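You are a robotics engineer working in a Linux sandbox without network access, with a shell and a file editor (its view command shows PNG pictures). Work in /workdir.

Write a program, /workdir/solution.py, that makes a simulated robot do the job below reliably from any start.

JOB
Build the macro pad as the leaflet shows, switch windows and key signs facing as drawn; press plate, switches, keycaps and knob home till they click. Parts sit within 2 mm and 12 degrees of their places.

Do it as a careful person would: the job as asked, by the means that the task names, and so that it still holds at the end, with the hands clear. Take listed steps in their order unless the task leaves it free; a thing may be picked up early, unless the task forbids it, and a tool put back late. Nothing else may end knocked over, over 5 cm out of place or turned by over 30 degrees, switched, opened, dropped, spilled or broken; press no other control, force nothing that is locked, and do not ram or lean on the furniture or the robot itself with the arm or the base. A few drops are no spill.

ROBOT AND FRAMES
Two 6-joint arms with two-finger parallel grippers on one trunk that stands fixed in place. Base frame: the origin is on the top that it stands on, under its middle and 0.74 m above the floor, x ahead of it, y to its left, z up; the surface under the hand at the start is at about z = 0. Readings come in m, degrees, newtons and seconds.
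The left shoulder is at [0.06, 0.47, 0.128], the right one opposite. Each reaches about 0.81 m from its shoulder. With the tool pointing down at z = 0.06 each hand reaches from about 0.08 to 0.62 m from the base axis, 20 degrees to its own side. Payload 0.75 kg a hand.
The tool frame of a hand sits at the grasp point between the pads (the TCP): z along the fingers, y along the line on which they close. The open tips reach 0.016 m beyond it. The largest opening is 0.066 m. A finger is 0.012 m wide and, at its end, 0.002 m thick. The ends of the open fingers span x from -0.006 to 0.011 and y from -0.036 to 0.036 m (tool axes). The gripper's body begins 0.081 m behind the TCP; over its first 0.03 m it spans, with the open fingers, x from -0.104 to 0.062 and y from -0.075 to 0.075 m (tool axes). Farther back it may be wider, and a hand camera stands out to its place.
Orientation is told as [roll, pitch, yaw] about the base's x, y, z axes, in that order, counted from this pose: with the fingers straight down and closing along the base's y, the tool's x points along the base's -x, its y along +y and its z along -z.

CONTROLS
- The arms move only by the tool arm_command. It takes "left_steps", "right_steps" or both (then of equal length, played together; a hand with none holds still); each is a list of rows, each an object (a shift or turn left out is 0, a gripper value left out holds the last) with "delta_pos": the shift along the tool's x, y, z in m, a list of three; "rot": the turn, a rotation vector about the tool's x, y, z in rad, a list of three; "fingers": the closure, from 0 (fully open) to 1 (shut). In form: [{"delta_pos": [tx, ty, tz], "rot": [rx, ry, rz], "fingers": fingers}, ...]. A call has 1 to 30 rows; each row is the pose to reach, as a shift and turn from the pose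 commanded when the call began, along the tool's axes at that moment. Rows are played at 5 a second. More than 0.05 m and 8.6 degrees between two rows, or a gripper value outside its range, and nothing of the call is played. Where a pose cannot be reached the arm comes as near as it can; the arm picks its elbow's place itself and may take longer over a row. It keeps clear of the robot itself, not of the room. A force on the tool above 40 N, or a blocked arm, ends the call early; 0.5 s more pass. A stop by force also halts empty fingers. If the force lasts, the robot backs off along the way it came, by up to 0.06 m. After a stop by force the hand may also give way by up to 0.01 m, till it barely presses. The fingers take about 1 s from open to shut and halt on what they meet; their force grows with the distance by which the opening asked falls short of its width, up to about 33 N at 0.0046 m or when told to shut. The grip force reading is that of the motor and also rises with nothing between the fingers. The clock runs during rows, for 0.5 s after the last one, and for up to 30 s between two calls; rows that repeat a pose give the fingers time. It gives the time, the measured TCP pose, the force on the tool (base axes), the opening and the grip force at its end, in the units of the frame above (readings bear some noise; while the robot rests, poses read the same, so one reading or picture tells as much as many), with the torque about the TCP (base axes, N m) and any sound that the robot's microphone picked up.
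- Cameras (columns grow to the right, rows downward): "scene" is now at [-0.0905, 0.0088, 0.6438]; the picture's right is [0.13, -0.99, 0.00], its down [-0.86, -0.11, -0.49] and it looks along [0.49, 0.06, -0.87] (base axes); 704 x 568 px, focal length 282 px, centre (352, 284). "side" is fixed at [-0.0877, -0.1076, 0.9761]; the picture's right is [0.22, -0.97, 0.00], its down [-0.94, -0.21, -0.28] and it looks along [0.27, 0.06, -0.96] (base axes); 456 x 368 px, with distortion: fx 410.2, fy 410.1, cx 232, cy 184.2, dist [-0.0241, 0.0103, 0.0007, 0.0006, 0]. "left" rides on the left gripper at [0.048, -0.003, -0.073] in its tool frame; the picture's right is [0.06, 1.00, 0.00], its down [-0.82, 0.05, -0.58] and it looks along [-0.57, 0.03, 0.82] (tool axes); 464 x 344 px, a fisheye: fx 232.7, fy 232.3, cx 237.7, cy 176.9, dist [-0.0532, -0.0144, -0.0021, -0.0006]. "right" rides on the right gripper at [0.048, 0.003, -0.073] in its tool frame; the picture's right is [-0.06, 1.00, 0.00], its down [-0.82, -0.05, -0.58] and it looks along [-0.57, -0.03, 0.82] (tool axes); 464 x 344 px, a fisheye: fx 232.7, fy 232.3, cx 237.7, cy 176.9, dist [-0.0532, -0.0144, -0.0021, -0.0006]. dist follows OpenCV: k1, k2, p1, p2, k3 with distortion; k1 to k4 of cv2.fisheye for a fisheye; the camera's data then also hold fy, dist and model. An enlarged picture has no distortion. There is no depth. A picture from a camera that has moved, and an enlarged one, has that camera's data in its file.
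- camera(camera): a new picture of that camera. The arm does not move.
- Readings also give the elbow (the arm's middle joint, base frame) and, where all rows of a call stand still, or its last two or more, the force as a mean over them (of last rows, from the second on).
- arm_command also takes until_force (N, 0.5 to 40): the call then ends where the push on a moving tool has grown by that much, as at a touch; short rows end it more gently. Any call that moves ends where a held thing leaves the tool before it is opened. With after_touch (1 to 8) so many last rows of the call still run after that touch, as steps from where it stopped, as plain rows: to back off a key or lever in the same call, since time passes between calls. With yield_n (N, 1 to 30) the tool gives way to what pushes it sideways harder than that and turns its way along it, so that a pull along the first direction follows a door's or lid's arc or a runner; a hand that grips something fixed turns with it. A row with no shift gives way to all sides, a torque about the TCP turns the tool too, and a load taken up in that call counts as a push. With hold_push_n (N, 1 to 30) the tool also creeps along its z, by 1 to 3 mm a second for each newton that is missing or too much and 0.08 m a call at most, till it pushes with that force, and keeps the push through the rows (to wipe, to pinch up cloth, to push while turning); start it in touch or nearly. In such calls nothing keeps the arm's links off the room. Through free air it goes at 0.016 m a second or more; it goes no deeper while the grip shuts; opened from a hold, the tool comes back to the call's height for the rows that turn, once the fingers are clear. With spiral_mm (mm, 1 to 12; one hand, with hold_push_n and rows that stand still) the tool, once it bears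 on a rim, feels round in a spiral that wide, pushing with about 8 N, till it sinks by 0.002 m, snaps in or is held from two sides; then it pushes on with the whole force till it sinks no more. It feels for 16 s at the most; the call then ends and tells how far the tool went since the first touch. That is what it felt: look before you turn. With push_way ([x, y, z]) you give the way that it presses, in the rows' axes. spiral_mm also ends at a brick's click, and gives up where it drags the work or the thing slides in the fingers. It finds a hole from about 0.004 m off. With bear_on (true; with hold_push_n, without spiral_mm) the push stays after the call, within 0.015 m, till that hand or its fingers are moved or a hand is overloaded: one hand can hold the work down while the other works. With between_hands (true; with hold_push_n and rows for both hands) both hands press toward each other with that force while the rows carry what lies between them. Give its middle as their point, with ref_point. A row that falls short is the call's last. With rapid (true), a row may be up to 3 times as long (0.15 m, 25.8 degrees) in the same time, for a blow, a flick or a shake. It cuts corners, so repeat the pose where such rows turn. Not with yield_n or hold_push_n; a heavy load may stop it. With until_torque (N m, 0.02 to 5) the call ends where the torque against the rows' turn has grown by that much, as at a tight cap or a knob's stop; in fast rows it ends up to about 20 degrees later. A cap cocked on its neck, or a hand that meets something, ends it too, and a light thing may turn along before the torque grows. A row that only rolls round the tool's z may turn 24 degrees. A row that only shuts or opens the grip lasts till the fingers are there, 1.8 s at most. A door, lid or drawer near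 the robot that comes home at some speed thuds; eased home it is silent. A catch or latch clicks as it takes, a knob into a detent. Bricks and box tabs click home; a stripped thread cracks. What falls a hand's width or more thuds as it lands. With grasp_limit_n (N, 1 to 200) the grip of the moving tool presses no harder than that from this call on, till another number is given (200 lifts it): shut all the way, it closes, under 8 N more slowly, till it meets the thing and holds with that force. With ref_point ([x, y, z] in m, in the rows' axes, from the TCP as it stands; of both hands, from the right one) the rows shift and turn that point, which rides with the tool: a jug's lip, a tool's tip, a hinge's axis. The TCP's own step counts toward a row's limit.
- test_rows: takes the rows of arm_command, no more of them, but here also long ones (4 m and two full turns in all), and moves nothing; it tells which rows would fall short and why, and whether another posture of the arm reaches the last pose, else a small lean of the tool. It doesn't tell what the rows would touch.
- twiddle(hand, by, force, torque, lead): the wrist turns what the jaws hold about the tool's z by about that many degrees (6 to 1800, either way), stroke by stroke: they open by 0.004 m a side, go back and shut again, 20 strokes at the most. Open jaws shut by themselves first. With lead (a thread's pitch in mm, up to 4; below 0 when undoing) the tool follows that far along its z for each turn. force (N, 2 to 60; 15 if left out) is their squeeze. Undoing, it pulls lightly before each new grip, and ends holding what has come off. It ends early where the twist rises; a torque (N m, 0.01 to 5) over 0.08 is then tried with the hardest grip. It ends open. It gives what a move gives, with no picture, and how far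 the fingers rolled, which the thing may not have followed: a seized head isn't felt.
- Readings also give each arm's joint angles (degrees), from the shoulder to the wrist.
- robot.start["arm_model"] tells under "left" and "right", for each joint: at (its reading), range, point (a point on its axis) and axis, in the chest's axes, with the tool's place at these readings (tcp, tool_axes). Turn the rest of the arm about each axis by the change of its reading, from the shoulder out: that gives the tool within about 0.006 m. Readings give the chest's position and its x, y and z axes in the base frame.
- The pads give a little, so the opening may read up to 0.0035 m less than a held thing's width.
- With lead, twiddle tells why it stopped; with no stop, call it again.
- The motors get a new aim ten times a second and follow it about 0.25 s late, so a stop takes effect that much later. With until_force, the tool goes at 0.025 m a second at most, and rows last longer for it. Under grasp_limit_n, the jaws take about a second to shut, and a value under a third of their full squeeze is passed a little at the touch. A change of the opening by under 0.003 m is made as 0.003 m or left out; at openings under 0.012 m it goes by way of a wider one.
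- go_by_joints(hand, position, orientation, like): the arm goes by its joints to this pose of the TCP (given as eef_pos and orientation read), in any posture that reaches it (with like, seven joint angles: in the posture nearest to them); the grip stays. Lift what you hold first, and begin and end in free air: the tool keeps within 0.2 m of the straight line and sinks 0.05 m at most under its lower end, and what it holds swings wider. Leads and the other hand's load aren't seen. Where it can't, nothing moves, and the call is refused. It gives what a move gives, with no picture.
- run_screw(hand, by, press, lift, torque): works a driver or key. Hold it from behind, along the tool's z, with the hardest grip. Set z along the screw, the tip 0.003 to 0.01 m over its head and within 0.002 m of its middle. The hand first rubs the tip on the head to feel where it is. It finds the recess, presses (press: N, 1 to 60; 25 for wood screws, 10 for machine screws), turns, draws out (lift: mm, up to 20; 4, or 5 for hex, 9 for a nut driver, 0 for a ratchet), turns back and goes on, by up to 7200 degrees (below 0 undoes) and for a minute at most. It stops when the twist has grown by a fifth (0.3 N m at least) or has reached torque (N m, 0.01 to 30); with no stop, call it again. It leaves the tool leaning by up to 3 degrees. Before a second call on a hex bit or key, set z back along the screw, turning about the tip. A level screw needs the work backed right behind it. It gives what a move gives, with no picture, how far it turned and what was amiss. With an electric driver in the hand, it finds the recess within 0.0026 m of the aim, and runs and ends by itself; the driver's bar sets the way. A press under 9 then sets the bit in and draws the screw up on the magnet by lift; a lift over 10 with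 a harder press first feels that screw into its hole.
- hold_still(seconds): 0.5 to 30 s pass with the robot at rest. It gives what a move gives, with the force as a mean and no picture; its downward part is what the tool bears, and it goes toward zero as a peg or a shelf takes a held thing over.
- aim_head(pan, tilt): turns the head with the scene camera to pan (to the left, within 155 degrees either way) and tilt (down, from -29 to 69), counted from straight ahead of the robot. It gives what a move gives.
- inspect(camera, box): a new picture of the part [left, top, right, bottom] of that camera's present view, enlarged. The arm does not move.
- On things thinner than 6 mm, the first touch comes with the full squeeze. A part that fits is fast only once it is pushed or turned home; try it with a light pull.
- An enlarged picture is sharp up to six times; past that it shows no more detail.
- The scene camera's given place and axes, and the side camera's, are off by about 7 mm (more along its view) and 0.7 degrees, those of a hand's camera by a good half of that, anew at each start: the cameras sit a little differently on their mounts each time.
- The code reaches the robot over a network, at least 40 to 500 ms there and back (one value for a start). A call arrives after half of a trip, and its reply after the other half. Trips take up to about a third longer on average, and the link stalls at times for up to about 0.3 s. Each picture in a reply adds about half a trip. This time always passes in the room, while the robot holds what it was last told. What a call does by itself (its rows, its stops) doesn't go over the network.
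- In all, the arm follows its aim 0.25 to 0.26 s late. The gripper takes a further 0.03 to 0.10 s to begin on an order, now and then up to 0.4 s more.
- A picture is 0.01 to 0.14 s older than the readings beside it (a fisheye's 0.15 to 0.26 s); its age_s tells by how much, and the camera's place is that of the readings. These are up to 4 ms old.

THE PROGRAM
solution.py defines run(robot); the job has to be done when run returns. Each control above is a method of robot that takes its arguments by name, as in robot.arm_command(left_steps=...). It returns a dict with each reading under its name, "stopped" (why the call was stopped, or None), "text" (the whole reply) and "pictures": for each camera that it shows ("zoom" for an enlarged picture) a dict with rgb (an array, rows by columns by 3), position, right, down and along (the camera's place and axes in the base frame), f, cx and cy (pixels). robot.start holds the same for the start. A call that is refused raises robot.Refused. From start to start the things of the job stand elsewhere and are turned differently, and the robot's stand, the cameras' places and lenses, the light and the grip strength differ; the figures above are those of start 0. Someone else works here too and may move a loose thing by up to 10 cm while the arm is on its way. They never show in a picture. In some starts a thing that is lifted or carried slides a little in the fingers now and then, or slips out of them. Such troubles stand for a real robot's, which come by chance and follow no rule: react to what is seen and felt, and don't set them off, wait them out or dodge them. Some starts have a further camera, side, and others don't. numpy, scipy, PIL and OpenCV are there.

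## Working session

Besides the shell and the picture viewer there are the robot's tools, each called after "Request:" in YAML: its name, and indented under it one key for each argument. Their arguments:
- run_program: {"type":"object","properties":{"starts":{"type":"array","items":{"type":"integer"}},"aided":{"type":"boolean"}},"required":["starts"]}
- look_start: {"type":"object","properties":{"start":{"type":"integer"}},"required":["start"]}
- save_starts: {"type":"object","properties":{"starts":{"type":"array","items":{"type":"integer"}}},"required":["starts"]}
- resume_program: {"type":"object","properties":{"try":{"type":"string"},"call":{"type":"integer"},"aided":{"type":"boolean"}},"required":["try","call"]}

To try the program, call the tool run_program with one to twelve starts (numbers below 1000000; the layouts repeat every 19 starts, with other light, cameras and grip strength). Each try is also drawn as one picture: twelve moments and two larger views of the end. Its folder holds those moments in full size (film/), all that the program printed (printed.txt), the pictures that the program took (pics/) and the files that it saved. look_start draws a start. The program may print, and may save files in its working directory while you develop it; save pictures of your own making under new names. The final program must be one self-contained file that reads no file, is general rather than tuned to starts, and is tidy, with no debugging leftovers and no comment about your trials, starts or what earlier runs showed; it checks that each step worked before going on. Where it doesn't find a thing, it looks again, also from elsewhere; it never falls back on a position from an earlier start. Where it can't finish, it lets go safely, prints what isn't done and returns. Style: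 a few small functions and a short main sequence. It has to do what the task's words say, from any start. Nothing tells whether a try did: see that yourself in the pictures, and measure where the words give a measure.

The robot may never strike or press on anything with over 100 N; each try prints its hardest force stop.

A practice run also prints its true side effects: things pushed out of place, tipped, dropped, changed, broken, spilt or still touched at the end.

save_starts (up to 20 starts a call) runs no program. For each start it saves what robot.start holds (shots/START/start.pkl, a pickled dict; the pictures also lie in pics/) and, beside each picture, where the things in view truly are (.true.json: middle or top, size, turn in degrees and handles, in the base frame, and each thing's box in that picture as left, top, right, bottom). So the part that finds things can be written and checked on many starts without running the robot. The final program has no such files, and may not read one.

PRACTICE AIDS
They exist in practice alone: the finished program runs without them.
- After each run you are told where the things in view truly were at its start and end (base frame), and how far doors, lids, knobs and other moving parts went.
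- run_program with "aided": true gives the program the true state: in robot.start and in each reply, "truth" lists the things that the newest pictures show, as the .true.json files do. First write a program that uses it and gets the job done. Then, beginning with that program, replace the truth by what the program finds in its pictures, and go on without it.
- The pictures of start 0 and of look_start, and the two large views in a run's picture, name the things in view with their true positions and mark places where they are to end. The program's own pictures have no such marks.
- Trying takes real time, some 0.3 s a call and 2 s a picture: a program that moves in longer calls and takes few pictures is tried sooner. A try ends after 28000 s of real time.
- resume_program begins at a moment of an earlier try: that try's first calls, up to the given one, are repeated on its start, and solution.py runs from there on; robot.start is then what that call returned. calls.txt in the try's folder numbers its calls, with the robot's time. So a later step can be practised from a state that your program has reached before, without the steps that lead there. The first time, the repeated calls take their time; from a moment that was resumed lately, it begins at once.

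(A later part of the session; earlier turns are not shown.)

```bash
cd /workdir; wc -l src/*.py tools/*; cat src/a_geom.py src/b_model.py
```

```text
   63 src/a_geom.py
   83 src/b_model.py
  119 src/c_see.py
   99 src/d_parts.py
  176 src/e_find.py
  222 src/f_arm.py
  213 src/g_bench.py
  188 src/h_job.py
    4 tools/J.pkl
   68 tools/dev.py
    5 tools/ed.py
   60 tools/lib0.py
   72 tools/lib1.py
    3 tools/mk.sh
   17 tools/mont.py
   16 tools/pics.py
    0 tools/sig.pkl
   15 tools/sv.py
   67 tools/tail.py
  123 tools/vis.py
   10 tools/vs.py
 1623 total
from collections import namedtuple
from dataclasses import dataclass
from functools import lru_cache
from itertools import product

import cv2
import numpy as np
from scipy.ndimage import gaussian_filter
from scipy.spatial import ConvexHull
from scipy.spatial.distance import cdist
from scipy.spatial.transform import Rotation

# ---------------------------------------------------------------- frames (mm, degrees)

X, Y, Z = np.eye(3)


def frame(axes=np.eye(3), origin=(0, 0, 0)):
    T = np.eye(4)
    T[:3, :3], T[:3, 3] = axes, origin
    return T


def shift(*xyz):
    return frame(origin=np.ravel(xyz))


def turn(vector):
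    return frame(Rotation.from_rotvec(np.array(vector, float), degrees=True).as_matrix())


def inv(T):
    return frame(T[:3, :3].T, -T[:3, :3].T @ T[:3, 3])


def carry(T, points):
    return np.asarray(points) @ T[:3, :3].T + T[:3, 3]


def length(v):
    return np.linalg.norm(v, axis=-1)


def unit(v):
    return v / (length(v)[..., None] + 1e-12)


def twist(T):
    """A frame as six numbers: shift and rotation vector."""
    return np.r_[T[:3, 3], Rotation.from_matrix(T[:3, :3]).as_rotvec(degrees=True)]


def from_twist(v):
    return shift(v[:3]) @ turn(v[3:])


def angle(a, b):
    return np.degrees(np.arccos(np.clip(unit(a) @ unit(b), -1, 1)))


def swing(a, b):
    """The shortest turn that takes direction a to direction b."""
    return turn(unit(np.cross(a, b) + 1e-9 * X) * angle(a, b))

# ---------------------------------------------------------------- solid models

COLOURS = {
    "none": (.62, .63, .63), "mat": (.47, .50, .55), "rack": (.12, .12, .12), "wood": (.95, .78, .55),
    "brass": (.80, .58, .17), "rim": (.22, .28, .38), "black": (.14, .14, .14), "window": (.30, .30, .30),
    "light": (1.1, 1.1, 1.05), "board": (.62, .63, .63), "steel": (.60, .58, .53), "mirror": [np.nan] * 3,
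    "red top": (1, .56, .48), "blue top": (.54, .72, 1), "red stem": (.80, .28, .25), "blue stem": (.23, .39, .79),
    "white": (.74, .73, .69), "green": (.28, .64, .30), "teal": (.18, .64, .66), "purple": (.58, .33, .75),
    "red": (.70, .21, .19), "yellow": (.92, .79, .20), "orange": (.95, .52, .19), "pink": (.98, .58, .78)}
COLOURS.update({name + " shade": np.multiply(rgb, .6) for name, rgb in COLOURS.items()})
OPPONENT = np.array([(.58, .58, .58), (1.4, -1.4, 0), (.8, .8, -1.6)], "f4").T
TINT = np.sqrt(np.array(list(COLOURS.values()), "f4")) @ OPPONENT


class Model:
    """A union of convex solids, each given by a colour's name and its corners."""

    def __init__(self, solids, step=.5):
        planes, points, ways = [], [], []
        for _, corners in solids:
            hull = ConvexHull(corners)
            planes.append(np.unique(hull.equations.round(5), axis=0))
            folds = (hull.equations[:, None, :3] * hull.equations[hull.neighbors, :3]).sum(2) < .9995
            for i, k in zip(*np.nonzero(folds & (hull.neighbors > np.arange(len(folds))[:, None]))):
                a, b = hull.points[np.delete(hull.simplices[i], k)]
                n = max(1, int(length(b - a) / step))
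                points.append(np.linspace(a, b, 2 * n + 1)[1::2])
                ways.append(np.tile(unit(b - a), (n, 1)))
        self.solids, self.points, self.ways = solids, np.vstack(points), np.vstack(ways)
        self.planes = [p.astype("f4") for p in planes]
        self.labels = [list(COLOURS).index(name) for name, _ in solids]
        self.corners = np.vstack([corners for _, corners in solids])
        self.middle = (self.corners.min(0) + self.corners.max(0)) / 2
        self.centres = np.array([np.mean(corners, 0) for _, corners in solids])
        self.radii = np.array([length(corners - c).max() for (_, corners), c in zip(solids, self.centres)])

    def cast(self, origins, rays):
        """How far along each ray the model is met, and with which colour."""
        depth, label = np.full(len(rays), np.inf, "f4"), np.zeros(len(rays), int)
        origins = np.broadcast_to(origins, rays.shape)
        near = cdist(self.centres, origins, "sqeuclidean") - (
            self.centres @ unit(rays).T - (origins * unit(rays)).sum(1)) ** 2 < self.radii[:, None] ** 2
        origins, rays = origins.T.astype("f4"), rays.T.astype("f4")
        for planes, colour, k in zip(self.planes, self.labels, map(np.flatnonzero, near)):
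            slope = planes[:, :3] @ rays[:, k] + 1e-12
            t = -(planes[:, :3] @ origins[:, k] + planes[:, 3:]) / slope
            enter, leave = np.where(slope < 0, t, 0).max(0), np.where(slope > 0, t, 1e9).min(0)
            hit = (enter < leave) & (enter < depth[k])
            depth[k[hit]], label[k[hit]] = enter[hit], colour
        return depth, label

    def distance(self, points, most=20):
        """A lower bound of each point's distance from the model; negative inside."""
        gap = np.full(len(points), most, float)
        for planes, k in zip(self.planes, cdist(self.centres, points) < self.radii[:, None] + most):
            gap[k] = np.minimum(gap[k], (planes[:, :3] @ points[k].T + planes[:, 3:]).max(0))
        return gap


def slab(xs, ys, zs):
    return [(x, y, z) for x in xs for y in ys for z in zs]


def box(width, depth, *zs, r=0):
    """Corners of a centred rectangle, rounded by r, at the heights zs."""
    return [(sx * (width / 2 - r * a), sy * (depth / 2 - r * b), z) for z in zs
            for sx in (-1, 1) for sy in (-1, 1) for a, b in ((0, 1), (.293, .293), (1, 0))]


def disc(size, *zs, at=(0, 0), n=12):
    return [(at[0] + size / 2 * np.cos(a), at[1] + size / 2 * np.sin(a), z)
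            for a in np.arange(n) * 2 * np.pi / n for z in zs]


def faced(colour, corners):
    """A prism with a coloured top and dark sides."""
    top = np.max(corners, 0)[2] - .05
    return [(colour, np.maximum(corners, [-1e9, -1e9, top])), ("black", np.minimum(corners, [1e9, 1e9, top]))]


def placed(solids, T):
    return [(name, carry(T, corners)) for name, corners in solids]
```

```bash
cd /workdir; cat src/c_see.py src/d_parts.py
```

```text
# ---------------------------------------------------------------- fitting models to pictures


def camera_pose(picture):
    axes = Rotation.from_matrix(np.c_[picture["right"], picture["down"], picture["along"]])
    return frame(axes.as_matrix(), 1000 * np.array(picture["position"]))


def unsigned(v):
    """Vectors in the plane with their angles doubled, so that opposite ones are equal."""
    return np.stack([v[..., 0] ** 2 - v[..., 1] ** 2, 2 * v[..., 0] * v[..., 1]], -1)


class View:
    """An undistorted picture and its camera's pose. A thing is a pair of a model and a pose."""

    def __init__(self, picture, pose):
        self.pose, self.f, self.centre = pose, picture["f"], np.array([picture["cx"], picture["cy"]]) - .5
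        self.size = np.array(picture["rgb"].shape[1::-1])
        self.soft = cv2.GaussianBlur(np.sqrt(picture["rgb"].astype("f4") / 255) @ OPPONENT, (0, 0), 1)

    def depth(self, points):
        return (points - self.pose[:3, 3]) @ self.pose[:3, 2]

    def pixels(self, points):
        points = carry(inv(self.pose), points)
        return self.f * points[..., :2] / np.maximum(points[..., 2:], 1) + self.centre

    def rays(self, uv):
        return (uv - self.centre) / self.f @ self.pose[:3, :2].T + self.pose[:3, 2]

    def sample(self, uv, grain):
        """Colours at a grid of pixels, averaged over grain pixels."""
        grain = max(1., grain)
        small = cv2.resize(self.soft, None, fx=1 / grain, fy=1 / grain, interpolation=cv2.INTER_AREA)
        return cv2.remap(small, ((uv + .5) / grain - .5).astype("f4"), None, cv2.INTER_LINEAR,
                         borderMode=cv2.BORDER_REPLICATE)

    def facing(self, point):
        """A frame at the point with its z along the line of sight."""
        return shift(point) @ swing(Z, point - self.pose[:3, 3])

    def trace(self, things, uv):
        """Depth and colour of the nearest thing at these pixels."""
        rays = self.rays(uv)
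        depth, label = np.array([model.cast(carry(inv(T), self.pose[:3, 3]), rays @ T[:3, :3])
                                 for model, T in things]).swapaxes(0, 1)
        return depth.min(0), label[depth.argmin(0), np.arange(len(uv))].astype(int)

    def outline(self, model, T, others=()):
        """Visible model points where the colour changes, with the normal and the change there."""
        P, things = carry(T, model.points), [(model, T), *others]
        uv, depth = self.pixels(P), self.depth(P)
        normal = unit(self.pixels(P + .01 * model.ways @ T[:3, :3].T) - uv)[:, ::-1] * [-1, 1]
        k = np.flatnonzero((depth > 5) & (uv > 4).all(1) & (uv < self.size - 5).all(1))
        k = k[self.trace(things, uv[k])[0] > depth[k] - .15]
        (near_a, a), (near_b, b) = (self.trace(things, uv[k] + side * normal[k]) for side in (-.8, .8))
        edge = (TINT[a] != TINT[b]).any(1) & (np.abs(np.minimum(near_a, near_b) / depth[k] - 1) < 10 / self.f)
        return model.points[k[edge]], normal[k[edge]], np.nan_to_num(TINT[b[edge]] - TINT[a[edge]])

    def edges(self, uv, normal, change, reach):
        """Distance along each normal to the best matching edge, and that edge's strength."""
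        steps = np.arange(-reach - 2, reach + 3)
        line = (uv[:, None] + steps[:, None] * normal[:, None]).astype("f4")
        profile = cv2.remap(self.soft, line, None, cv2.INTER_LINEAR, borderMode=cv2.BORDER_REPLICATE)
        slope = (profile[:, 2:] - profile[:, :-2]) / 2
        match = np.maximum((slope * change[:, None]).sum(2), 0) + .08 * np.abs(slope[..., 0])
        match /= length(change)[:, None] + .03
        a, b, c = match[:, :-2], match[:, 1:-1], match[:, 2:]
        peaks = b * ((b >= a) & (b >= c)) * np.exp(-(steps[2:-2] / reach) ** 2)
        best = np.arange(len(uv)), peaks.argmax(1)
        fine = np.clip((a - c)[best] / np.minimum(2 * (a - 2 * b + c)[best], -1e-9), -.5, .5)
        return steps[2:-2][best[1]] + fine, np.minimum(peaks[best] / .02, 1)

    def fit(self, model, T, others=(), reaches=(2, 1.2, .8, .5, .4), slack=(20, 20)):
        """Pull the outline onto the picture's edges; gives the pose and a score from 0 to 1."""
        start, v, stiff = T, np.zeros(6), np.repeat(slack, 6 // len(slack)) ** -2.
        for reach in reaches:
            points, normal, change = self.outline(model, T, others)
            if len(points) < 20:
                return T, 0
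            reach = max(3, int(reach * self.f / np.median(self.depth(carry(T, points)))))
            uv = self.pixels(carry(T, points))
            distance, weight = self.edges(uv, normal, change, reach)

            def miss(v):
                return ((self.pixels(carry(start @ from_twist(v), points)) - uv) * normal).sum(1) - distance
            J = (np.array([miss(v + e) for e in .01 * np.eye(6)]) - miss(v)) / .01
            for spread in np.maximum(reach * np.array([.5, .35, .25, .2]), .6):
                r = miss(v)
                W = J * weight / (1 + (r / spread) ** 2) ** 2 / 4
                v = v - np.linalg.solve(W @ J.T + np.diag(stiff), W @ r + stiff * v)
            T = start @ from_twist(v)
        return T, np.mean(weight * np.exp(-miss(v) ** 2 / 2))

    def slide(self, model, guesses, reach, others=()):
        """Slide each guess over the picture by up to reach; gives poses and their matches, the best first."""
        scale = self.f / max(self.depth(guesses[0][:3, 3]), 80)
        grain, found = max(1, reach * scale / 24), []
        small = cv2.resize(self.soft, None, fx=1 / grain, fy=1 / grain, interpolation=cv2.INTER_AREA)
        slope = np.stack(np.gradient(cv2.GaussianBlur(small, (0, 0), .8), axis=(1, 0)), 2)
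        size = np.linalg.norm(slope, axis=(2, 3))[..., None]
        cues = np.dstack([slope.reshape(*size.shape[:2], 6) / (size + .02),
                          unsigned(slope[..., 0]) / (size ** 2 + 2 * np.median(size) ** 2 + 1e-9)])
        cues = np.pad(cues, ((25, 25), (25, 25), (0, 0)))
        for T in guesses:
            points, normal, change = self.outline(model, T, others)
            cells = np.round((self.pixels(carry(T, points)) + .5) / grain + .5).astype(int)
            wanted = np.c_[normal.repeat(3, 1) * np.tile(unit(change), 2), unsigned(normal) * ~change.any(1)[:, None]]
            match = sum((cues[v:v + 49, u:u + 49] @ w for (u, v), w in zip(cells, wanted.astype("f4"))), np.zeros((49, 49)))
            v, u = np.unravel_index(match.argmax(), match.shape)
            found.append((shift(self.pose[:3, :2] @ [u - 24, v - 24] * grain / scale) @ T, match.max() / (len(points) + 20)))
        return sorted(found, key=lambda pair: -pair[1])

    def seek(self, model, guesses, reach, others=(), keep=3, **options):
        """Fit the few guesses that match best after sliding, and keep the best fit."""
        return max((self.fit(model, T, others, **options) for T, _ in self.slide(model, guesses, reach, others)[:keep]),
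                   key=lambda pair: pair[1])

# ---------------------------------------------------------------- the kit
# Pad frame: origin in the middle of the fitted plate's top face, x to the right, y to the back.

ORIGIN = np.eye(4)
KEYS = dict(zip(["white", "green", "teal", "purple", "red", "yellow", "orange", "pink"], 19.05 * np.array(
    [(-3.25, -.5), (-2.25, -.5), (-1.25, -.5), (-.25, -.5), (1.25, -.5), (2.25, -.5), (3.25, -.5), (2.25, .5)])))
SHAFT = np.array([9.525, 12])
RIM, MAT, TABLE = 1.5, -19.5, -29.5
ARROW = [[(4.7, 0), (.2, 4), (.2, -4)], [(.3, 1.55), (.3, -1.55), (-4.6, 1.55), (-4.6, -1.55)]]
SIGNS = {
    "white": ("black", 0, [[(0, 4.7), (-4.7, .2), (4.7, .2)], [(-2.9, .3), (2.9, .3), (-2.9, -4.2), (2.9, -4.2)]]),
    "green": ("light", 0, [[(4.3, 0), (-3.2, 4.3), (-3.2, -4.3)]]),
    "teal": ("light", 0, [[(1.8, 0), (-4.5, 4), (-4.5, -4)], [(2.1, 3.9), (2.1, -3.9), (4.2, 3.9), (4.2, -3.9)]]),
    "purple": ("light", 0, [[(-4.4, 1.8), (-4.4, -1.8), (0, 1.8), (0, -1.8)],
                            [(-1.4, 1.8), (-1.4, -1.8), (2.7, 4.7), (2.7, -4.7)]]),
    "red": ("light", 180, ARROW), "orange": ("black", 0, ARROW),
    "yellow": ("black", -90, ARROW), "pink": ("black", 90, ARROW)}


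def case_solids():
    shell = np.array(box(169.4, 62.4, MAT, RIM, r=4.4))
    solids = [("black", box(161, 62.2, MAT, MAT + 8.9)), ("brass", box(99.6, 24.4, MAT, MAT + 9.6)),
              ("brass", slab((-70.6, -34), (-32, -30), (MAT + 8, MAT + 15.3)))]
    for s in (-1, 1):
        solids += [("rim", np.maximum(shell, [78.3, -99, -99]) * [s, 1, 1]),
                   ("black", slab((78.25 * s, 79 * s), (-25.4, 25.4), (MAT, RIM - .05)))]
        for t in (-1, 1):
            solids += [("rim", slab((15 * s, 78.3 * s), (25.4 * t, 31.2 * t), (MAT, RIM))),
                       ("black", slab((15.05 * s, 78.3 * s), (25.35 * t, 26 * t), (MAT, RIM - .05)))]
    return solids


def mat_solids():
    solids = [("mat", slab((-290, 290), (-100, 131.5), (TABLE, MAT)))]
    for s in (-1, 1):
        solids += [("wood", slab((-78.7, 78.7), (32.3 * s, 38.3 * s), (MAT, MAT + 6))),
                   ("wood", slab((85.7 * s, 91.7 * s), (-24.4, 24.4), (MAT, MAT + 6))),
                   ("wood", slab(45 * s + np.array([-198, -192]), (-48.5, -17.5), (MAT, MAT + 6.5))),
                   ("rack", slab((117, 270.5), 22 * s + np.array([76.5, 87.5]), (MAT, MAT + 6)))]
    return solids


def leaflet_solids():
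    return placed([("light", slab((-212, 212), (0, 302), (-4, 0))), ("black", slab((8, 195), (12, 78), (-1, .1))),
                   ("brass", slab((17, 186), (20, 71), (-1, .2)))], turn(60 * X))


def board_solids():
    holes = [("black", disc(size, -1, .02, at=key + at, n=8)) for key in KEYS.values()
             for size, at in ((4, (0, 0)), (2.4, (-3.81, 2.54)), (2.4, (2.54, 5.08)))]
    return holes + faced("board", box(148, 42, -1.6, 0, r=1.3)) + faced("light", np.add(box(12, 12, 0, 3), [*SHAFT, 0])) + [
        ("steel", disc(6, 0, 19.4, at=SHAFT)), ("black", np.add(box(10.3, 10.3, 0, 1), [-47, 10, 0]))]


def plate_solids():
    h, (x, y) = 7.15, KEYS["pink"]
    bars = np.sort([-78, 78, *(key[0] + side for key in list(KEYS.values())[:7] for side in (-h, h))])
    pieces = [((-78, 78), ys) for ys in ((-25, -y - h), (h - y, y - h), (y + h, 25))]
    pieces += [(xs, (y - h, y + h)) for xs in ((-78, x - h), (x + h, 78))]
    pieces += [(xs, (-y - h, h - y)) for xs in bars.reshape(-1, 2)]
    return sum((faced("brass", slab(xs, ys, (-1.5, 0))) for xs, ys in pieces), [("black", disc(9, -1, .02, at=SHAFT))])


def switch_solids(colour):
    return [("black", box(15.6, 15.6, 0, .9, r=.5)), ("window", box(15.6, 15.6, .9, .95, r=.5)),
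            ("black", box(13.65, 13.65, 0, -3.1, r=.5) + box(12.13, 12.13, -5.07, r=.5)),
            ("black", disc(3.75, -5, -7.2, n=8) + disc(2.2, -8.07, n=8)),
            ("window", slab((-3.15, 3.15), (-3.58, -7.33), (1, 3.64)) + slab((-3.15, 3.15), (-3.58, -5.7), [6.17])),
            (colour + " top", box(14.65, 14.65, .95, r=.7) + box(14.1, 14.1, 3.64, r=.7) + box(11.08, 11.08, 6.07, r=.7)),
            (colour + " stem", box(7, 5.47, 6, 6.37)), (colour + " stem", box(4, 1.2, 6, 10.3)),
            (colour + " stem", box(1.2, 4, 6, 10.3)),
            *(("brass", np.array(box(1.5, .4, -5, -8)) + pin) for pin in ((-3.81, 2.54, 0), (2.54, 5.08, 0)))]


def cap_solids(colour):
    ink, heading, shapes = SIGNS[colour]
    sign = [(ink, [(x, y, z) for x, y in shape for z in (10, 10.82)]) for shape in shapes]
    return placed(sign, turn(Z * heading)) + [
        (colour, box(18, 18, 0, r=.9) + box(17.66, 17.66, 2.88, r=.94) + box(14.3, 14.3, 10.78, r=1.2)),
        (colour.replace("white", "light"), box(13.3, 13.3, 10, 10.8, r=1.2)),
        (colour + " shade", box(15.6, 15.6, -.02, 1)), (colour, disc(5.6, -.04, 1))]


def knob_solids():
    return [("mirror shade", disc(18.1, 0, 14.4, n=16) + disc(16.6, 15.1, n=16)), ("mirror", disc(16.6, 15, 15.12, n=24))]


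SWITCHES = ["red switch", "blue switch"]
MODELS = {"board": Model(board_solids(), 1), "plate": Model(plate_solids(), 1), "knob": Model(knob_solids()),
          **{name: Model(switch_solids(name.split()[0])) for name in SWITCHES},
          **{colour + " cap": Model(cap_solids(colour)) for colour in KEYS}}
FLAT = {"plate": ((1, 0, -1), 35, cv2.subtract), "board": ((1, 0, 0), 11, cv2.absdiff)}
SMALL = [name for name in MODELS if name not in FLAT]
BORE = Model([("black", disc(6.4, 0, .01))], .25)
JIG, LEAFLET = Model(case_solids() + mat_solids(), 2), Model(leaflet_solids(), 6)
GROUND = Model(mat_solids() + [("none", box(2000, 2000, TABLE - 99, TABLE))], 99)
STAND = Model([("black", disc(116, 0, 10)), ("black", box(84, 84, 0, 40) + disc(60, 500, at=(-130, 0)))]
              + [("black", disc(236, 0, 20, at=(60, y))) for y in (-470, 470)], 99)
```

```bash
cd /workdir; cat src/e_find.py src/f_arm.py
```

```text
# ---------------------------------------------------------------- recognising loose parts

SURE, SPAN = .4, 11
GRID = np.stack(np.meshgrid(*[1.5 * (np.arange(19 + SPAN) - 9 - SPAN // 2 - .5)] * 2, [0]), -1)[:, :, 0]
INNER = GRID[2:-2, 2:-2]


@dataclass(eq=False)
class Part:
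    name: str
    pose: np.ndarray
    score: float
    model = property(lambda self: MODELS[self.name])
    thing = property(lambda self: (self.model, self.pose))
    middle = property(lambda self: carry(self.pose, self.model.middle))


def patterns(patches):
    """Band-passed brightness and colour of square patches, for every shift of a window, as unit vectors."""
    patches = np.asarray(patches, "f4")
    bands = gaussian_filter(patches, (0, .6, .6, 0)) - gaussian_filter(patches, (0, 3, 3, 0))
    windows = np.lib.stride_tricks.sliding_window_view(bands, (20, 20), (1, 2))
    return unit(windows.reshape(*windows.shape[:3], -1))


def drawing(model, axes):
    """The pattern of the model as seen along the z of these axes."""
    points = carry(shift(model.middle) @ axes, INNER.reshape(-1, 3) - 30 * Z)
    points = np.vstack([points + axes[:3, :2] @ d for d in ((.2, .55), (-.55, .2), (-.2, -.55), (.55, -.2))])
    labels = model.cast(points, np.tile(axes[:3, 2], (len(points), 1)))[1]
    return patterns([TINT[labels].reshape(4, *INNER.shape).mean(0)])[0, 3, 3]


@lru_cache(None)
def gallery(name, n=200):
    z, around = np.linspace(-1, 1, 2 * n + 1)[1::2], np.arange(n) * np.pi * (3 - 5 ** .5)
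    axes = [swing(Z, (r * np.cos(a), r * np.sin(a), h)) for h, r, a in zip(z, np.sqrt(1 - z * z), around)]
    return axes, np.array([drawing(MODELS[name], a) for a in axes])


def patches(view, frames):
    uv = np.vstack([view.pixels(carry(T, GRID)) for T in frames])
    return patterns(view.sample(uv, .75 * view.f / view.depth(frames[0][:3, 3])).reshape(-1, *GRID.shape))


def rest_near(name, T):
    """The turn that takes the part into the nearest pose in which it rests on a level top."""
    tilts = (0, 31, 73, 90, 106, 123) if name in SWITCHES else (0, 102, 180)
    ups = np.array([(turn(Z * side) @ turn(X * tilt))[:3, 2] for tilt in tilts for side in range(0, 360, 90)])
    return swing(T[:3, :3] @ ups[np.argmax(ups @ T[2, :3])], Z)


def matched(view, name, guess, others=()):
    """The small part fitted from this guess, scored by its outline, its likeness and how well it rests."""
    model = MODELS[name]
    T, score = view.fit(model, guess, others, slack=(8, 15))
    sight = view.facing(carry(T, model.middle))
    score *= drawing(model, frame((inv(T) @ sight)[:3, :3])) @ patches(view, [sight])[0, SPAN // 2, SPAN // 2]
    return Part(name, T, score * np.interp(length(twist(rest_near(name, T))), (4, 12), (1, .85)))


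def best(parts):
    return max(parts, key=lambda part: part.score, default=None)


def heights(points, things):
    """The height of the topmost thing under or over each point."""
    above, down = np.c_[points[:, :2], np.full(len(points), 99)], np.tile(-Z, (len(points), 1))
    return 99 - np.min([model.cast(carry(inv(T), above), down @ T[:3, :3])[0] for model, T in things], 0)


def drop(model, T, ground):
    """How far the model can sink till it rests on the ground."""
    corners = carry(T, model.corners)
    return (corners[:, 2] - heights(corners, ground)).min()


def rested(view, model, T, ground):
    """The pose slid along the line of sight till the model lies on the ground."""
    sight = carry(T, model.middle) - view.pose[:3, 3]
    for _ in range(3):
        T = shift(-sight / sight[2] * drop(model, T, ground)) @ T
    return T


def knob_at(view, point, ground, others=()):
    """The knob, standing or lying near a point. It is a mirror, so only the run of its edges tells."""
    model = MODELS["knob"]
    centred = shift(-model.middle)
    guesses = [shift(point) @ rest @ centred for rest in (ORIGIN, *(turn(Z * a) @ turn(90 * X) for a in range(0, 180, 10)))]
    for reach in (12, 5):
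        found = view.slide(model, [rested(view, model, T, ground) for T in guesses], reach, others)
        guesses = [T for T, _ in found[:2]]
    T, score = found[0]
    far, near = sorted((T, T @ inv(centred) @ turn(180 * X) @ centred), key=lambda T: T[:3, 2] @ (T - view.pose)[:3, 3])
    return Part("knob", near if view.slide(BORE, [near], 2, others)[0][1] > .45 else far, 1.1 * score)


def likenesses(view, point, names):
    """Guesses at the small part round a point, from a gallery of its looks."""
    frames = [view.facing(point) @ turn(Z * roll) for roll in range(0, 360, 15)]
    seen = patches(view, frames).reshape(24 * SPAN ** 2, -1)
    for name in (name for name in names if name != "knob"):
        axes, drawn = gallery(name)
        match = (drawn @ seen.T).reshape(-1, SPAN ** 2)
        for k in np.argsort(-match.max(1))[:40]:
            v, u = 1.5 * (np.array(divmod(match[k].argmax(), SPAN)) - SPAN // 2)
            T, centred = frames[k % 24] @ shift(u, v, 0) @ inv(axes[k // 24]), shift(-MODELS[name].middle)
            rest = rest_near(name, T)
            yield Part(name, T @ centred, match[k].max() - .1)
            yield Part(name, shift(T[:3, 3]) @ rest @ frame(T[:3, :3]) @ centred, match[k].max() - length(twist(rest)) / 150)


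def recognise(view, point, names, ground, others=()):
    """The small part that best explains the picture round a point."""
    distinct = []
    for guess in sorted(likenesses(view, point, names), key=lambda part: -part.score):
        if len(distinct) < 7 and not any(other.name == guess.name and (
                other.pose * guess.pose)[:3, :3].sum(0).min() > .96 for other in distinct):
            distinct.append(guess)
    found = [matched(view, guess.name, guess.pose, others) for guess in distinct]
    if "knob" in names and all(part.score < SURE for part in found):
        found.append(knob_at(view, point, ground, others))
    return best(found)


class Plan:
    """A picture laid out on a level plane, one cell to the mm."""

    def __init__(self, view, xs, ys, height=MAT):
        self.view, self.points = view, np.stack(np.meshgrid(np.arange(*xs), np.arange(*ys), [height]), -1)[:, :, 0]
        self.uv = view.pixels(self.points)
        self.colour = view.sample(self.uv, view.f / view.depth(self.points.mean((0, 1))))
        self.free = ((self.uv > 30) & (self.uv < view.size - 30)).all(2)

    def hide(self, things):
        """Leave out the cells that show these things."""
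        label = self.view.trace(things, self.uv[::2, ::2].reshape(-1, 2))[1].reshape(self.uv[::2, ::2].shape[:2])
        hidden = cv2.erode(cv2.dilate((label > 2).astype("u1"), np.ones((9, 9))), np.ones((7, 7)))
        self.free &= cv2.resize(hidden, self.free.shape[::-1]) == 0

    def flat_part(self, name, others=()):
        """The board or the plate, found by the pattern of its eight key holes."""
        weights, size, contrast = FLAT[name]
        shade = (100 + 150 * self.colour @ np.linalg.solve(OPPONENT, weights)).astype("u1")
        holes = contrast(cv2.medianBlur(shade, size), shade).clip(5, 30) - 5.
        holes = cv2.GaussianBlur(holes * self.free, (0, 0), 2.5)
        holes, (h, w), found = np.pad(np.sqrt(holes), 90), holes.shape, []
        for yaw, stretch in product(range(0, 360, 3), np.arange(.88, 1.13, .04)):
            cells = (np.add(list(KEYS.values()), [[(0, 2)], [(9.5, 2)]]) * [stretch, 1]) @ turn(-yaw * Z)[:2, :2]
            on, between = (sum(holes[v:v + h:2, u:u + w:2] for u, v in row) for row in (cells + 90.5).astype(int))
            k = np.unravel_index((on - between).argmax(), on.shape)
            found.append((on[k] - between[k], yaw, self.points[::2, ::2][k]))
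        _, yaw, point = max(found, key=lambda triple: triple[0])
        guesses = [shift(point) @ turn(Z * (yaw + c)) @ turn((a, b, 0))
                   for a in (-10, 0, 10) for b in (-12, -6, 0, 6, 12) for c in range(-6, 7, 2)]
        return Part(name, *self.view.seek(MODELS[name], guesses, 6, others, 6, reaches=(3, 2, 1.5, 1, 1), slack=(8, 8)))

    def small_parts(self, names, ground, others=(), most=50, first=()):
        """What lies at the spots that stand out from their surroundings, the clearest spot first."""
        levels = (128 + 120 * (self.colour - [1, 0, 0])).clip(0, 255).astype("u1")
        odd = np.minimum(length(cv2.absdiff(levels, cv2.medianBlur(levels, 45))) / 12, 1)
        lines = np.maximum(*(cv2.morphologyEx(odd, cv2.MORPH_OPEN, np.ones(k)) for k in ((1, 61), (61, 1))))
        odd, found = cv2.morphologyEx(odd - lines, cv2.MORPH_OPEN, np.ones((3, 3))).astype("f4"), []
        while len(found) < most:
            spots = cv2.GaussianBlur(odd * self.free, (0, 0), 5)
            if spots.max() < .2 and len(found) >= len(first):
                break
            point = first[len(found)] if len(found) < len(first) else self.points.reshape(-1, 3)[spots.argmax()]
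            found.append(part := recognise(self.view, point, names, ground, others))
            self.free &= length(self.points - point) > 8
            if part.score > SURE:
                self.hide([part.thing])
        found.sort(key=lambda part: -part.score)
        return [part for i, part in enumerate(found) if all(length(part.middle - other.middle) > 11 for other in found[:i])]

# ---------------------------------------------------------------- the arms

LINKS = [(Z, (0, 0, 0)), (Y, (60, 0, 300)), (Y, (0, 0, 300)), (Z, (0, 0, 0)), (Y, (0, 0, 0)), (Z, (0, 0, 200))]
LOWEST, HIGHEST = np.array([(-170, -100, 14, -170, 10, -172), (170, 67, 174, 170, 124, 172)])
DOWN, TIP = turn(180 * Y), shift(3, 0, 16.5)
LOOK, HIGH, LEAN = 30, 55, 42
SAG, PLAY = np.array([(0, -1, -.3, 0, 0, 0), (.15, .7, .35, .2, .2, .2)])
DRIFT, NOISE = np.diag([0, 0, 0, .05, .05, .2, .8, .8, .6]) ** 2, np.diag([.2, .2, .5, .8, .5, .2]) ** 2


class Trouble(Exception):
    """A step did not work out."""


def tool_pose(q):
    """The tool as seen from the shoulder."""
    T = np.eye(4)
    for a, (axis, link) in zip(q, LINKS):
        T = T @ turn(a * axis) @ shift(link)
    return T


def posture(T):
    """Joint angles for a tool pose; not a number when it is out of reach."""
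    x, y, z = T[:3, 3] - 200 * T[:3, 2]
    upper, far, slant = np.hypot(60, 300), length([x, y, z]), np.arctan2(np.hypot(x, y), z)
    if far > upper + 300:
        return np.full(6, np.nan)
    swivel = np.arctan2(y, x)
    shoulder = slant - np.arccos((far ** 2 + 60 ** 2) / (2 * upper * far)) - np.arctan2(60, 300)
    forearm = slant + np.arccos((far ** 2 - 60 ** 2) / (600 * far))
    W = Rotation.from_euler("ZY", (swivel, forearm)).as_matrix().T @ T[:3, :3]
    return np.degrees([swivel, shoulder, forearm - shoulder,
                       np.arctan2(W[1, 2], W[0, 2]), np.arccos(W[2, 2].clip(-1, 1)), np.arctan2(W[2, 1], -W[2, 0])])


@lru_cache(None)
def fingers(opening, step=1):
    """Both fingers in the tip frame: the tool's axes, midway between the fingertips."""
    blade = slab((-5.07, 5.07), (0, 1.64), [0]) + slab((-31.7, 19.7), (7.4, 40.2), [-80])
    knuckle = slab((0, 23), (10, 34), (-57, -80))
    return Model([("black", np.add(corners, [0, opening / 2, 0]) * [1, side, 1])
                  for corners in (blade, knuckle) for side in (-1, 1)], step)


@lru_cache(None)
def hand_points(opening):
    """Points on the fingers and, with a margin, on the gripper's body, camera and wrist."""
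    body = [slab((-112, 64), (-80, 80), (-93, -135)), slab((25, 75), (-30, 30), (-74, -125)), disc(90, -130, -270, n=8)]
    points = fingers(opening, 2.5).points
    return np.vstack([points[points[:, 2] > -36], Model([("black", b) for b in body], 30).points, *body])


def back(T, distance):
    return T @ shift(0, 0, -distance)


def raised(T):
    """The pose lifted till the hand could swing down over all things."""
    return shift(Z * max(0, HIGH + 216 - back(T, 216)[2, 3])) @ T


def hand_at(point, yaw=0, lean=0):
    return shift(point) @ turn(Z * yaw) @ turn(Y * lean) @ DOWN


def leaning(T):
    return angle(T[:3, 2], -Z)


def righted(T, lean=0):
    """The pose turned about the tip till the hand leans by no more than that."""
    return shift(T[:3, 3]) @ turn(unit(np.cross(T[:3, 2], -Z)) * max(0, leaning(T) - lean)) @ frame(T[:3, :3])


def clearance(poses, opening, things, most=6):
    """The least distance between the hand, in any of these poses, and the things."""
    points = np.vstack([carry(T, hand_points(round(opening))) for T in poses])
    return min((model.distance(carry(inv(P), points), most).min() for model, P in things), default=most)


class Arm:
    """One arm with its camera. Poses are those of the tip frame in the pad frame."""

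    def __init__(self, robot, hand):
        self.robot, self.hand, self.reply, self.base = robot, hand, robot.start, np.eye(4)
        self.shoulder = shift(1000 * np.add(robot.start["chest position"], robot.start["arm_model"][hand]["point"][1]))
        self.lens = robot.start["pictures"][hand]
        self.eye = inv(self.shoulder @ tool_pose(self.q) @ TIP) @ camera_pose(self.lens)
        self.errors, self.doubt = np.zeros(9), np.diag([1.5, 1, 1, 3, 3, 4, 10, 10, 4]) ** 2
        self.aim, self.sag, self.held, self.clicked = self.q, SAG.copy(), None, False

    tip = property(lambda self: self.tip_at(self.errors))
    opening = property(lambda self: 1000 * self.reply[self.hand + "_gripper_width"])
    force = property(lambda self: np.array(self.reply[self.hand + "_ft_force"]))  #D

    @property
    def q(self):
        turned = frame(Rotation.from_euler("xyz", self.reply[self.hand + "_orientation"], degrees=True).as_matrix())
        return posture(inv(self.shoulder) @ shift(1000 * np.array(self.reply[self.hand + "_eef_pos"])) @ turned @ DOWN)

    def tip_at(self, errors):
        return shift(errors[6:]) @ self.base @ self.shoulder @ tool_pose(self.q + errors[:6]) @ TIP

    def joints(self, goal):
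        return posture(inv(shift(self.errors[6:]) @ self.base @ self.shoulder) @ goal @ inv(TIP)) - self.errors[:6]

    def leeway(self, goal):
        """Degrees to the nearest joint limit; negative where the goal is out of reach."""
        q = self.joints(goal)
        return np.nan_to_num(np.minimum(q - LOWEST, HIGHEST - q), nan=-99).min()

    def learn(self, seen, point):
        """Take in the pose at which the pad appears, as joint offsets and a shift of the base."""
        def near(T):
            return twist(shift(-point) @ T @ shift(point))
        H = np.array([near(self.tip_at(self.errors + e) @ inv(self.tip)) for e in np.eye(9)]).T
        self.doubt = self.doubt + DRIFT
        gain = self.doubt @ H.T @ np.linalg.inv(H @ self.doubt @ H.T + NOISE)
        self.errors, self.doubt = self.errors + gain @ near(inv(seen)), self.doubt - gain @ H @ self.doubt

    def look(self, point, width):
        """An enlarged picture of about that many mm round a point."""
        camera, lens = self.tip @ self.eye, self.lens
        ray = carry(inv(camera), point)
        off = np.radians(angle(ray, Z))
        off *= np.polyval([*lens["dist"][::-1], 1], off ** 2)
        half = np.clip(lens["f"] * width / 2 / length(ray), 39, 165)
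        centre = np.clip(off * lens["f"] * unit(ray[:2]) + [lens["cx"], lens["cy"]], half + 1,
                         np.array(lens["rgb"].shape[1::-1]) - half - 1)
        reply = self.robot.inspect(camera=self.hand, box=np.r_[centre - half, centre + half].tolist())
        note(self, reply, camera)  #D
        return View(reply["pictures"]["zoom"], camera)

    def own(self):
        """The fingers and what they hold, as things."""
        return [(fingers(round(self.opening)), self.tip)] + ([(self.held.model, self.tip @ self.held.pose)] if self.held else [])

    def find_fingers(self):
        """Correct the camera's place on the hand by the look of the open fingers."""
        view = self.look(self.tip[:3, 3], 90)
        seen, score = view.seek(fingers(round(self.opening, 1)), [self.tip], 10, reaches=(6, 4, 2, 1, .5), slack=(5, .01))
        if score < .6:
            raise Trouble("the fingers are not seen")
        self.eye = inv(seen) @ view.pose

    def order(self, control, **arguments):
        self.reply = control(**arguments)
        self.clicked |= "heard: snap" in self.reply["text"]

    def send(self, q):
        """Go by the joints to these angles."""
        T = self.shoulder @ tool_pose(q)
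        like = np.insert(q * ([-1, 1, 1, -1, 1, -1] if self.hand == "left" else 1), 2, 0)
        self.order(self.robot.go_by_joints, hand=self.hand, position=(T[:3, 3] / 1000).tolist(), like=like.tolist(),
                   orientation=Rotation.from_matrix((T @ DOWN)[:3, :3]).as_euler("xyz", degrees=True).tolist())
        self.aim = q

    def aim_for(self, goal):
        """Joint aims that make up for the friction on the way to the goal."""
        q = self.joints(goal)
        if np.isnan(q).any():
            raise Trouble("out of reach")
        way = np.sign(q - self.q) * (np.abs(q - self.q) > .03)
        return np.where(way, q + self.sag + way * PLAY, self.aim), way

    def miss(self, goal):
        """How far the tip is from a pose, where height and turns count for less."""
        return length(twist(inv(goal) @ self.tip) * [1, 1, .4, .3, .3, .3])

    def move(self, goal):
        """Go to a pose through free air."""
        aim, way = self.aim_for(goal)
        self.send(aim)
        self.sag = (self.sag + .4 * np.abs(way) * (aim - self.q - way * PLAY - self.sag)).clip(SAG - .6, SAG + .6)

    def settle(self, goal, within):
        """Come down to a pose, again and again till the tip is within about so many mm of it."""
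        for count in range(12):
            self.move(back(goal, 4))
            self.move(goal)
            if self.miss(goal) < within + .04 * count:
                break
        print('      settled', count + 1, twist(inv(goal) @ self.tip))  #D

    def clear(self, T):
        """The pose lifted and drawn away from the leaflet and the trunk, where the hand can turn freely."""
        return shift(0, np.clip(T[1, 3], self.base[1, 3] + 150, 60) - T[1, 3], 0) @ raised(T)

    def travel(self, goal):
        """Up, across and down."""
        if self.miss(goal) > 15:
            start, end = self.clear(self.tip), self.clear(goal)
            way = (start - end)[:3, 3]
            for T in (raised(self.tip), start, shift(way / 2 * (length(way) > 250)) @ end, end, raised(goal)):
                if self.miss(T) > 8 and self.leeway(T) > 0:
                    self.move(T)
        self.move(goal)

    def can(self, goal, spare=3):
        return all(self.leeway(T) > spare for T in (goal, back(goal, LOOK), self.clear(back(goal, LOOK))))

    def rows(self, rows, **options):
        self.order(self.robot.arm_command, **{self.hand + "_steps": rows}, **options)

    def reach(self, goal, force):
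        """Go straight on to a pose, or till the hand meets that force; tells whether it met something."""
        aim, _ = self.aim_for(goal)
        step = twist(inv(tool_pose(self.aim)) @ tool_pose(aim))
        self.rows([{"delta_pos": (v[:3] / 1000).tolist(), "rot": np.radians(v[3:]).tolist()}
                   for v in np.linspace(0, step, 3 + int(length(step) / 6))[1:]], until_force=force)
        self.aim = self.q + self.sag if self.reply["stopped"] else aim
        return bool(self.reply["stopped"])

    def push(self, force, **options):
        """Press straight down."""
        self.rows([{}] * 10, hold_push_n=force, push_way=(-self.tip[2, :3]).tolist(), **options)
        self.aim = self.q + self.sag

    def grip(self, opening):
        self.rows([{"fingers": float(1 - min(opening / 66, 1))}] * 2)
```

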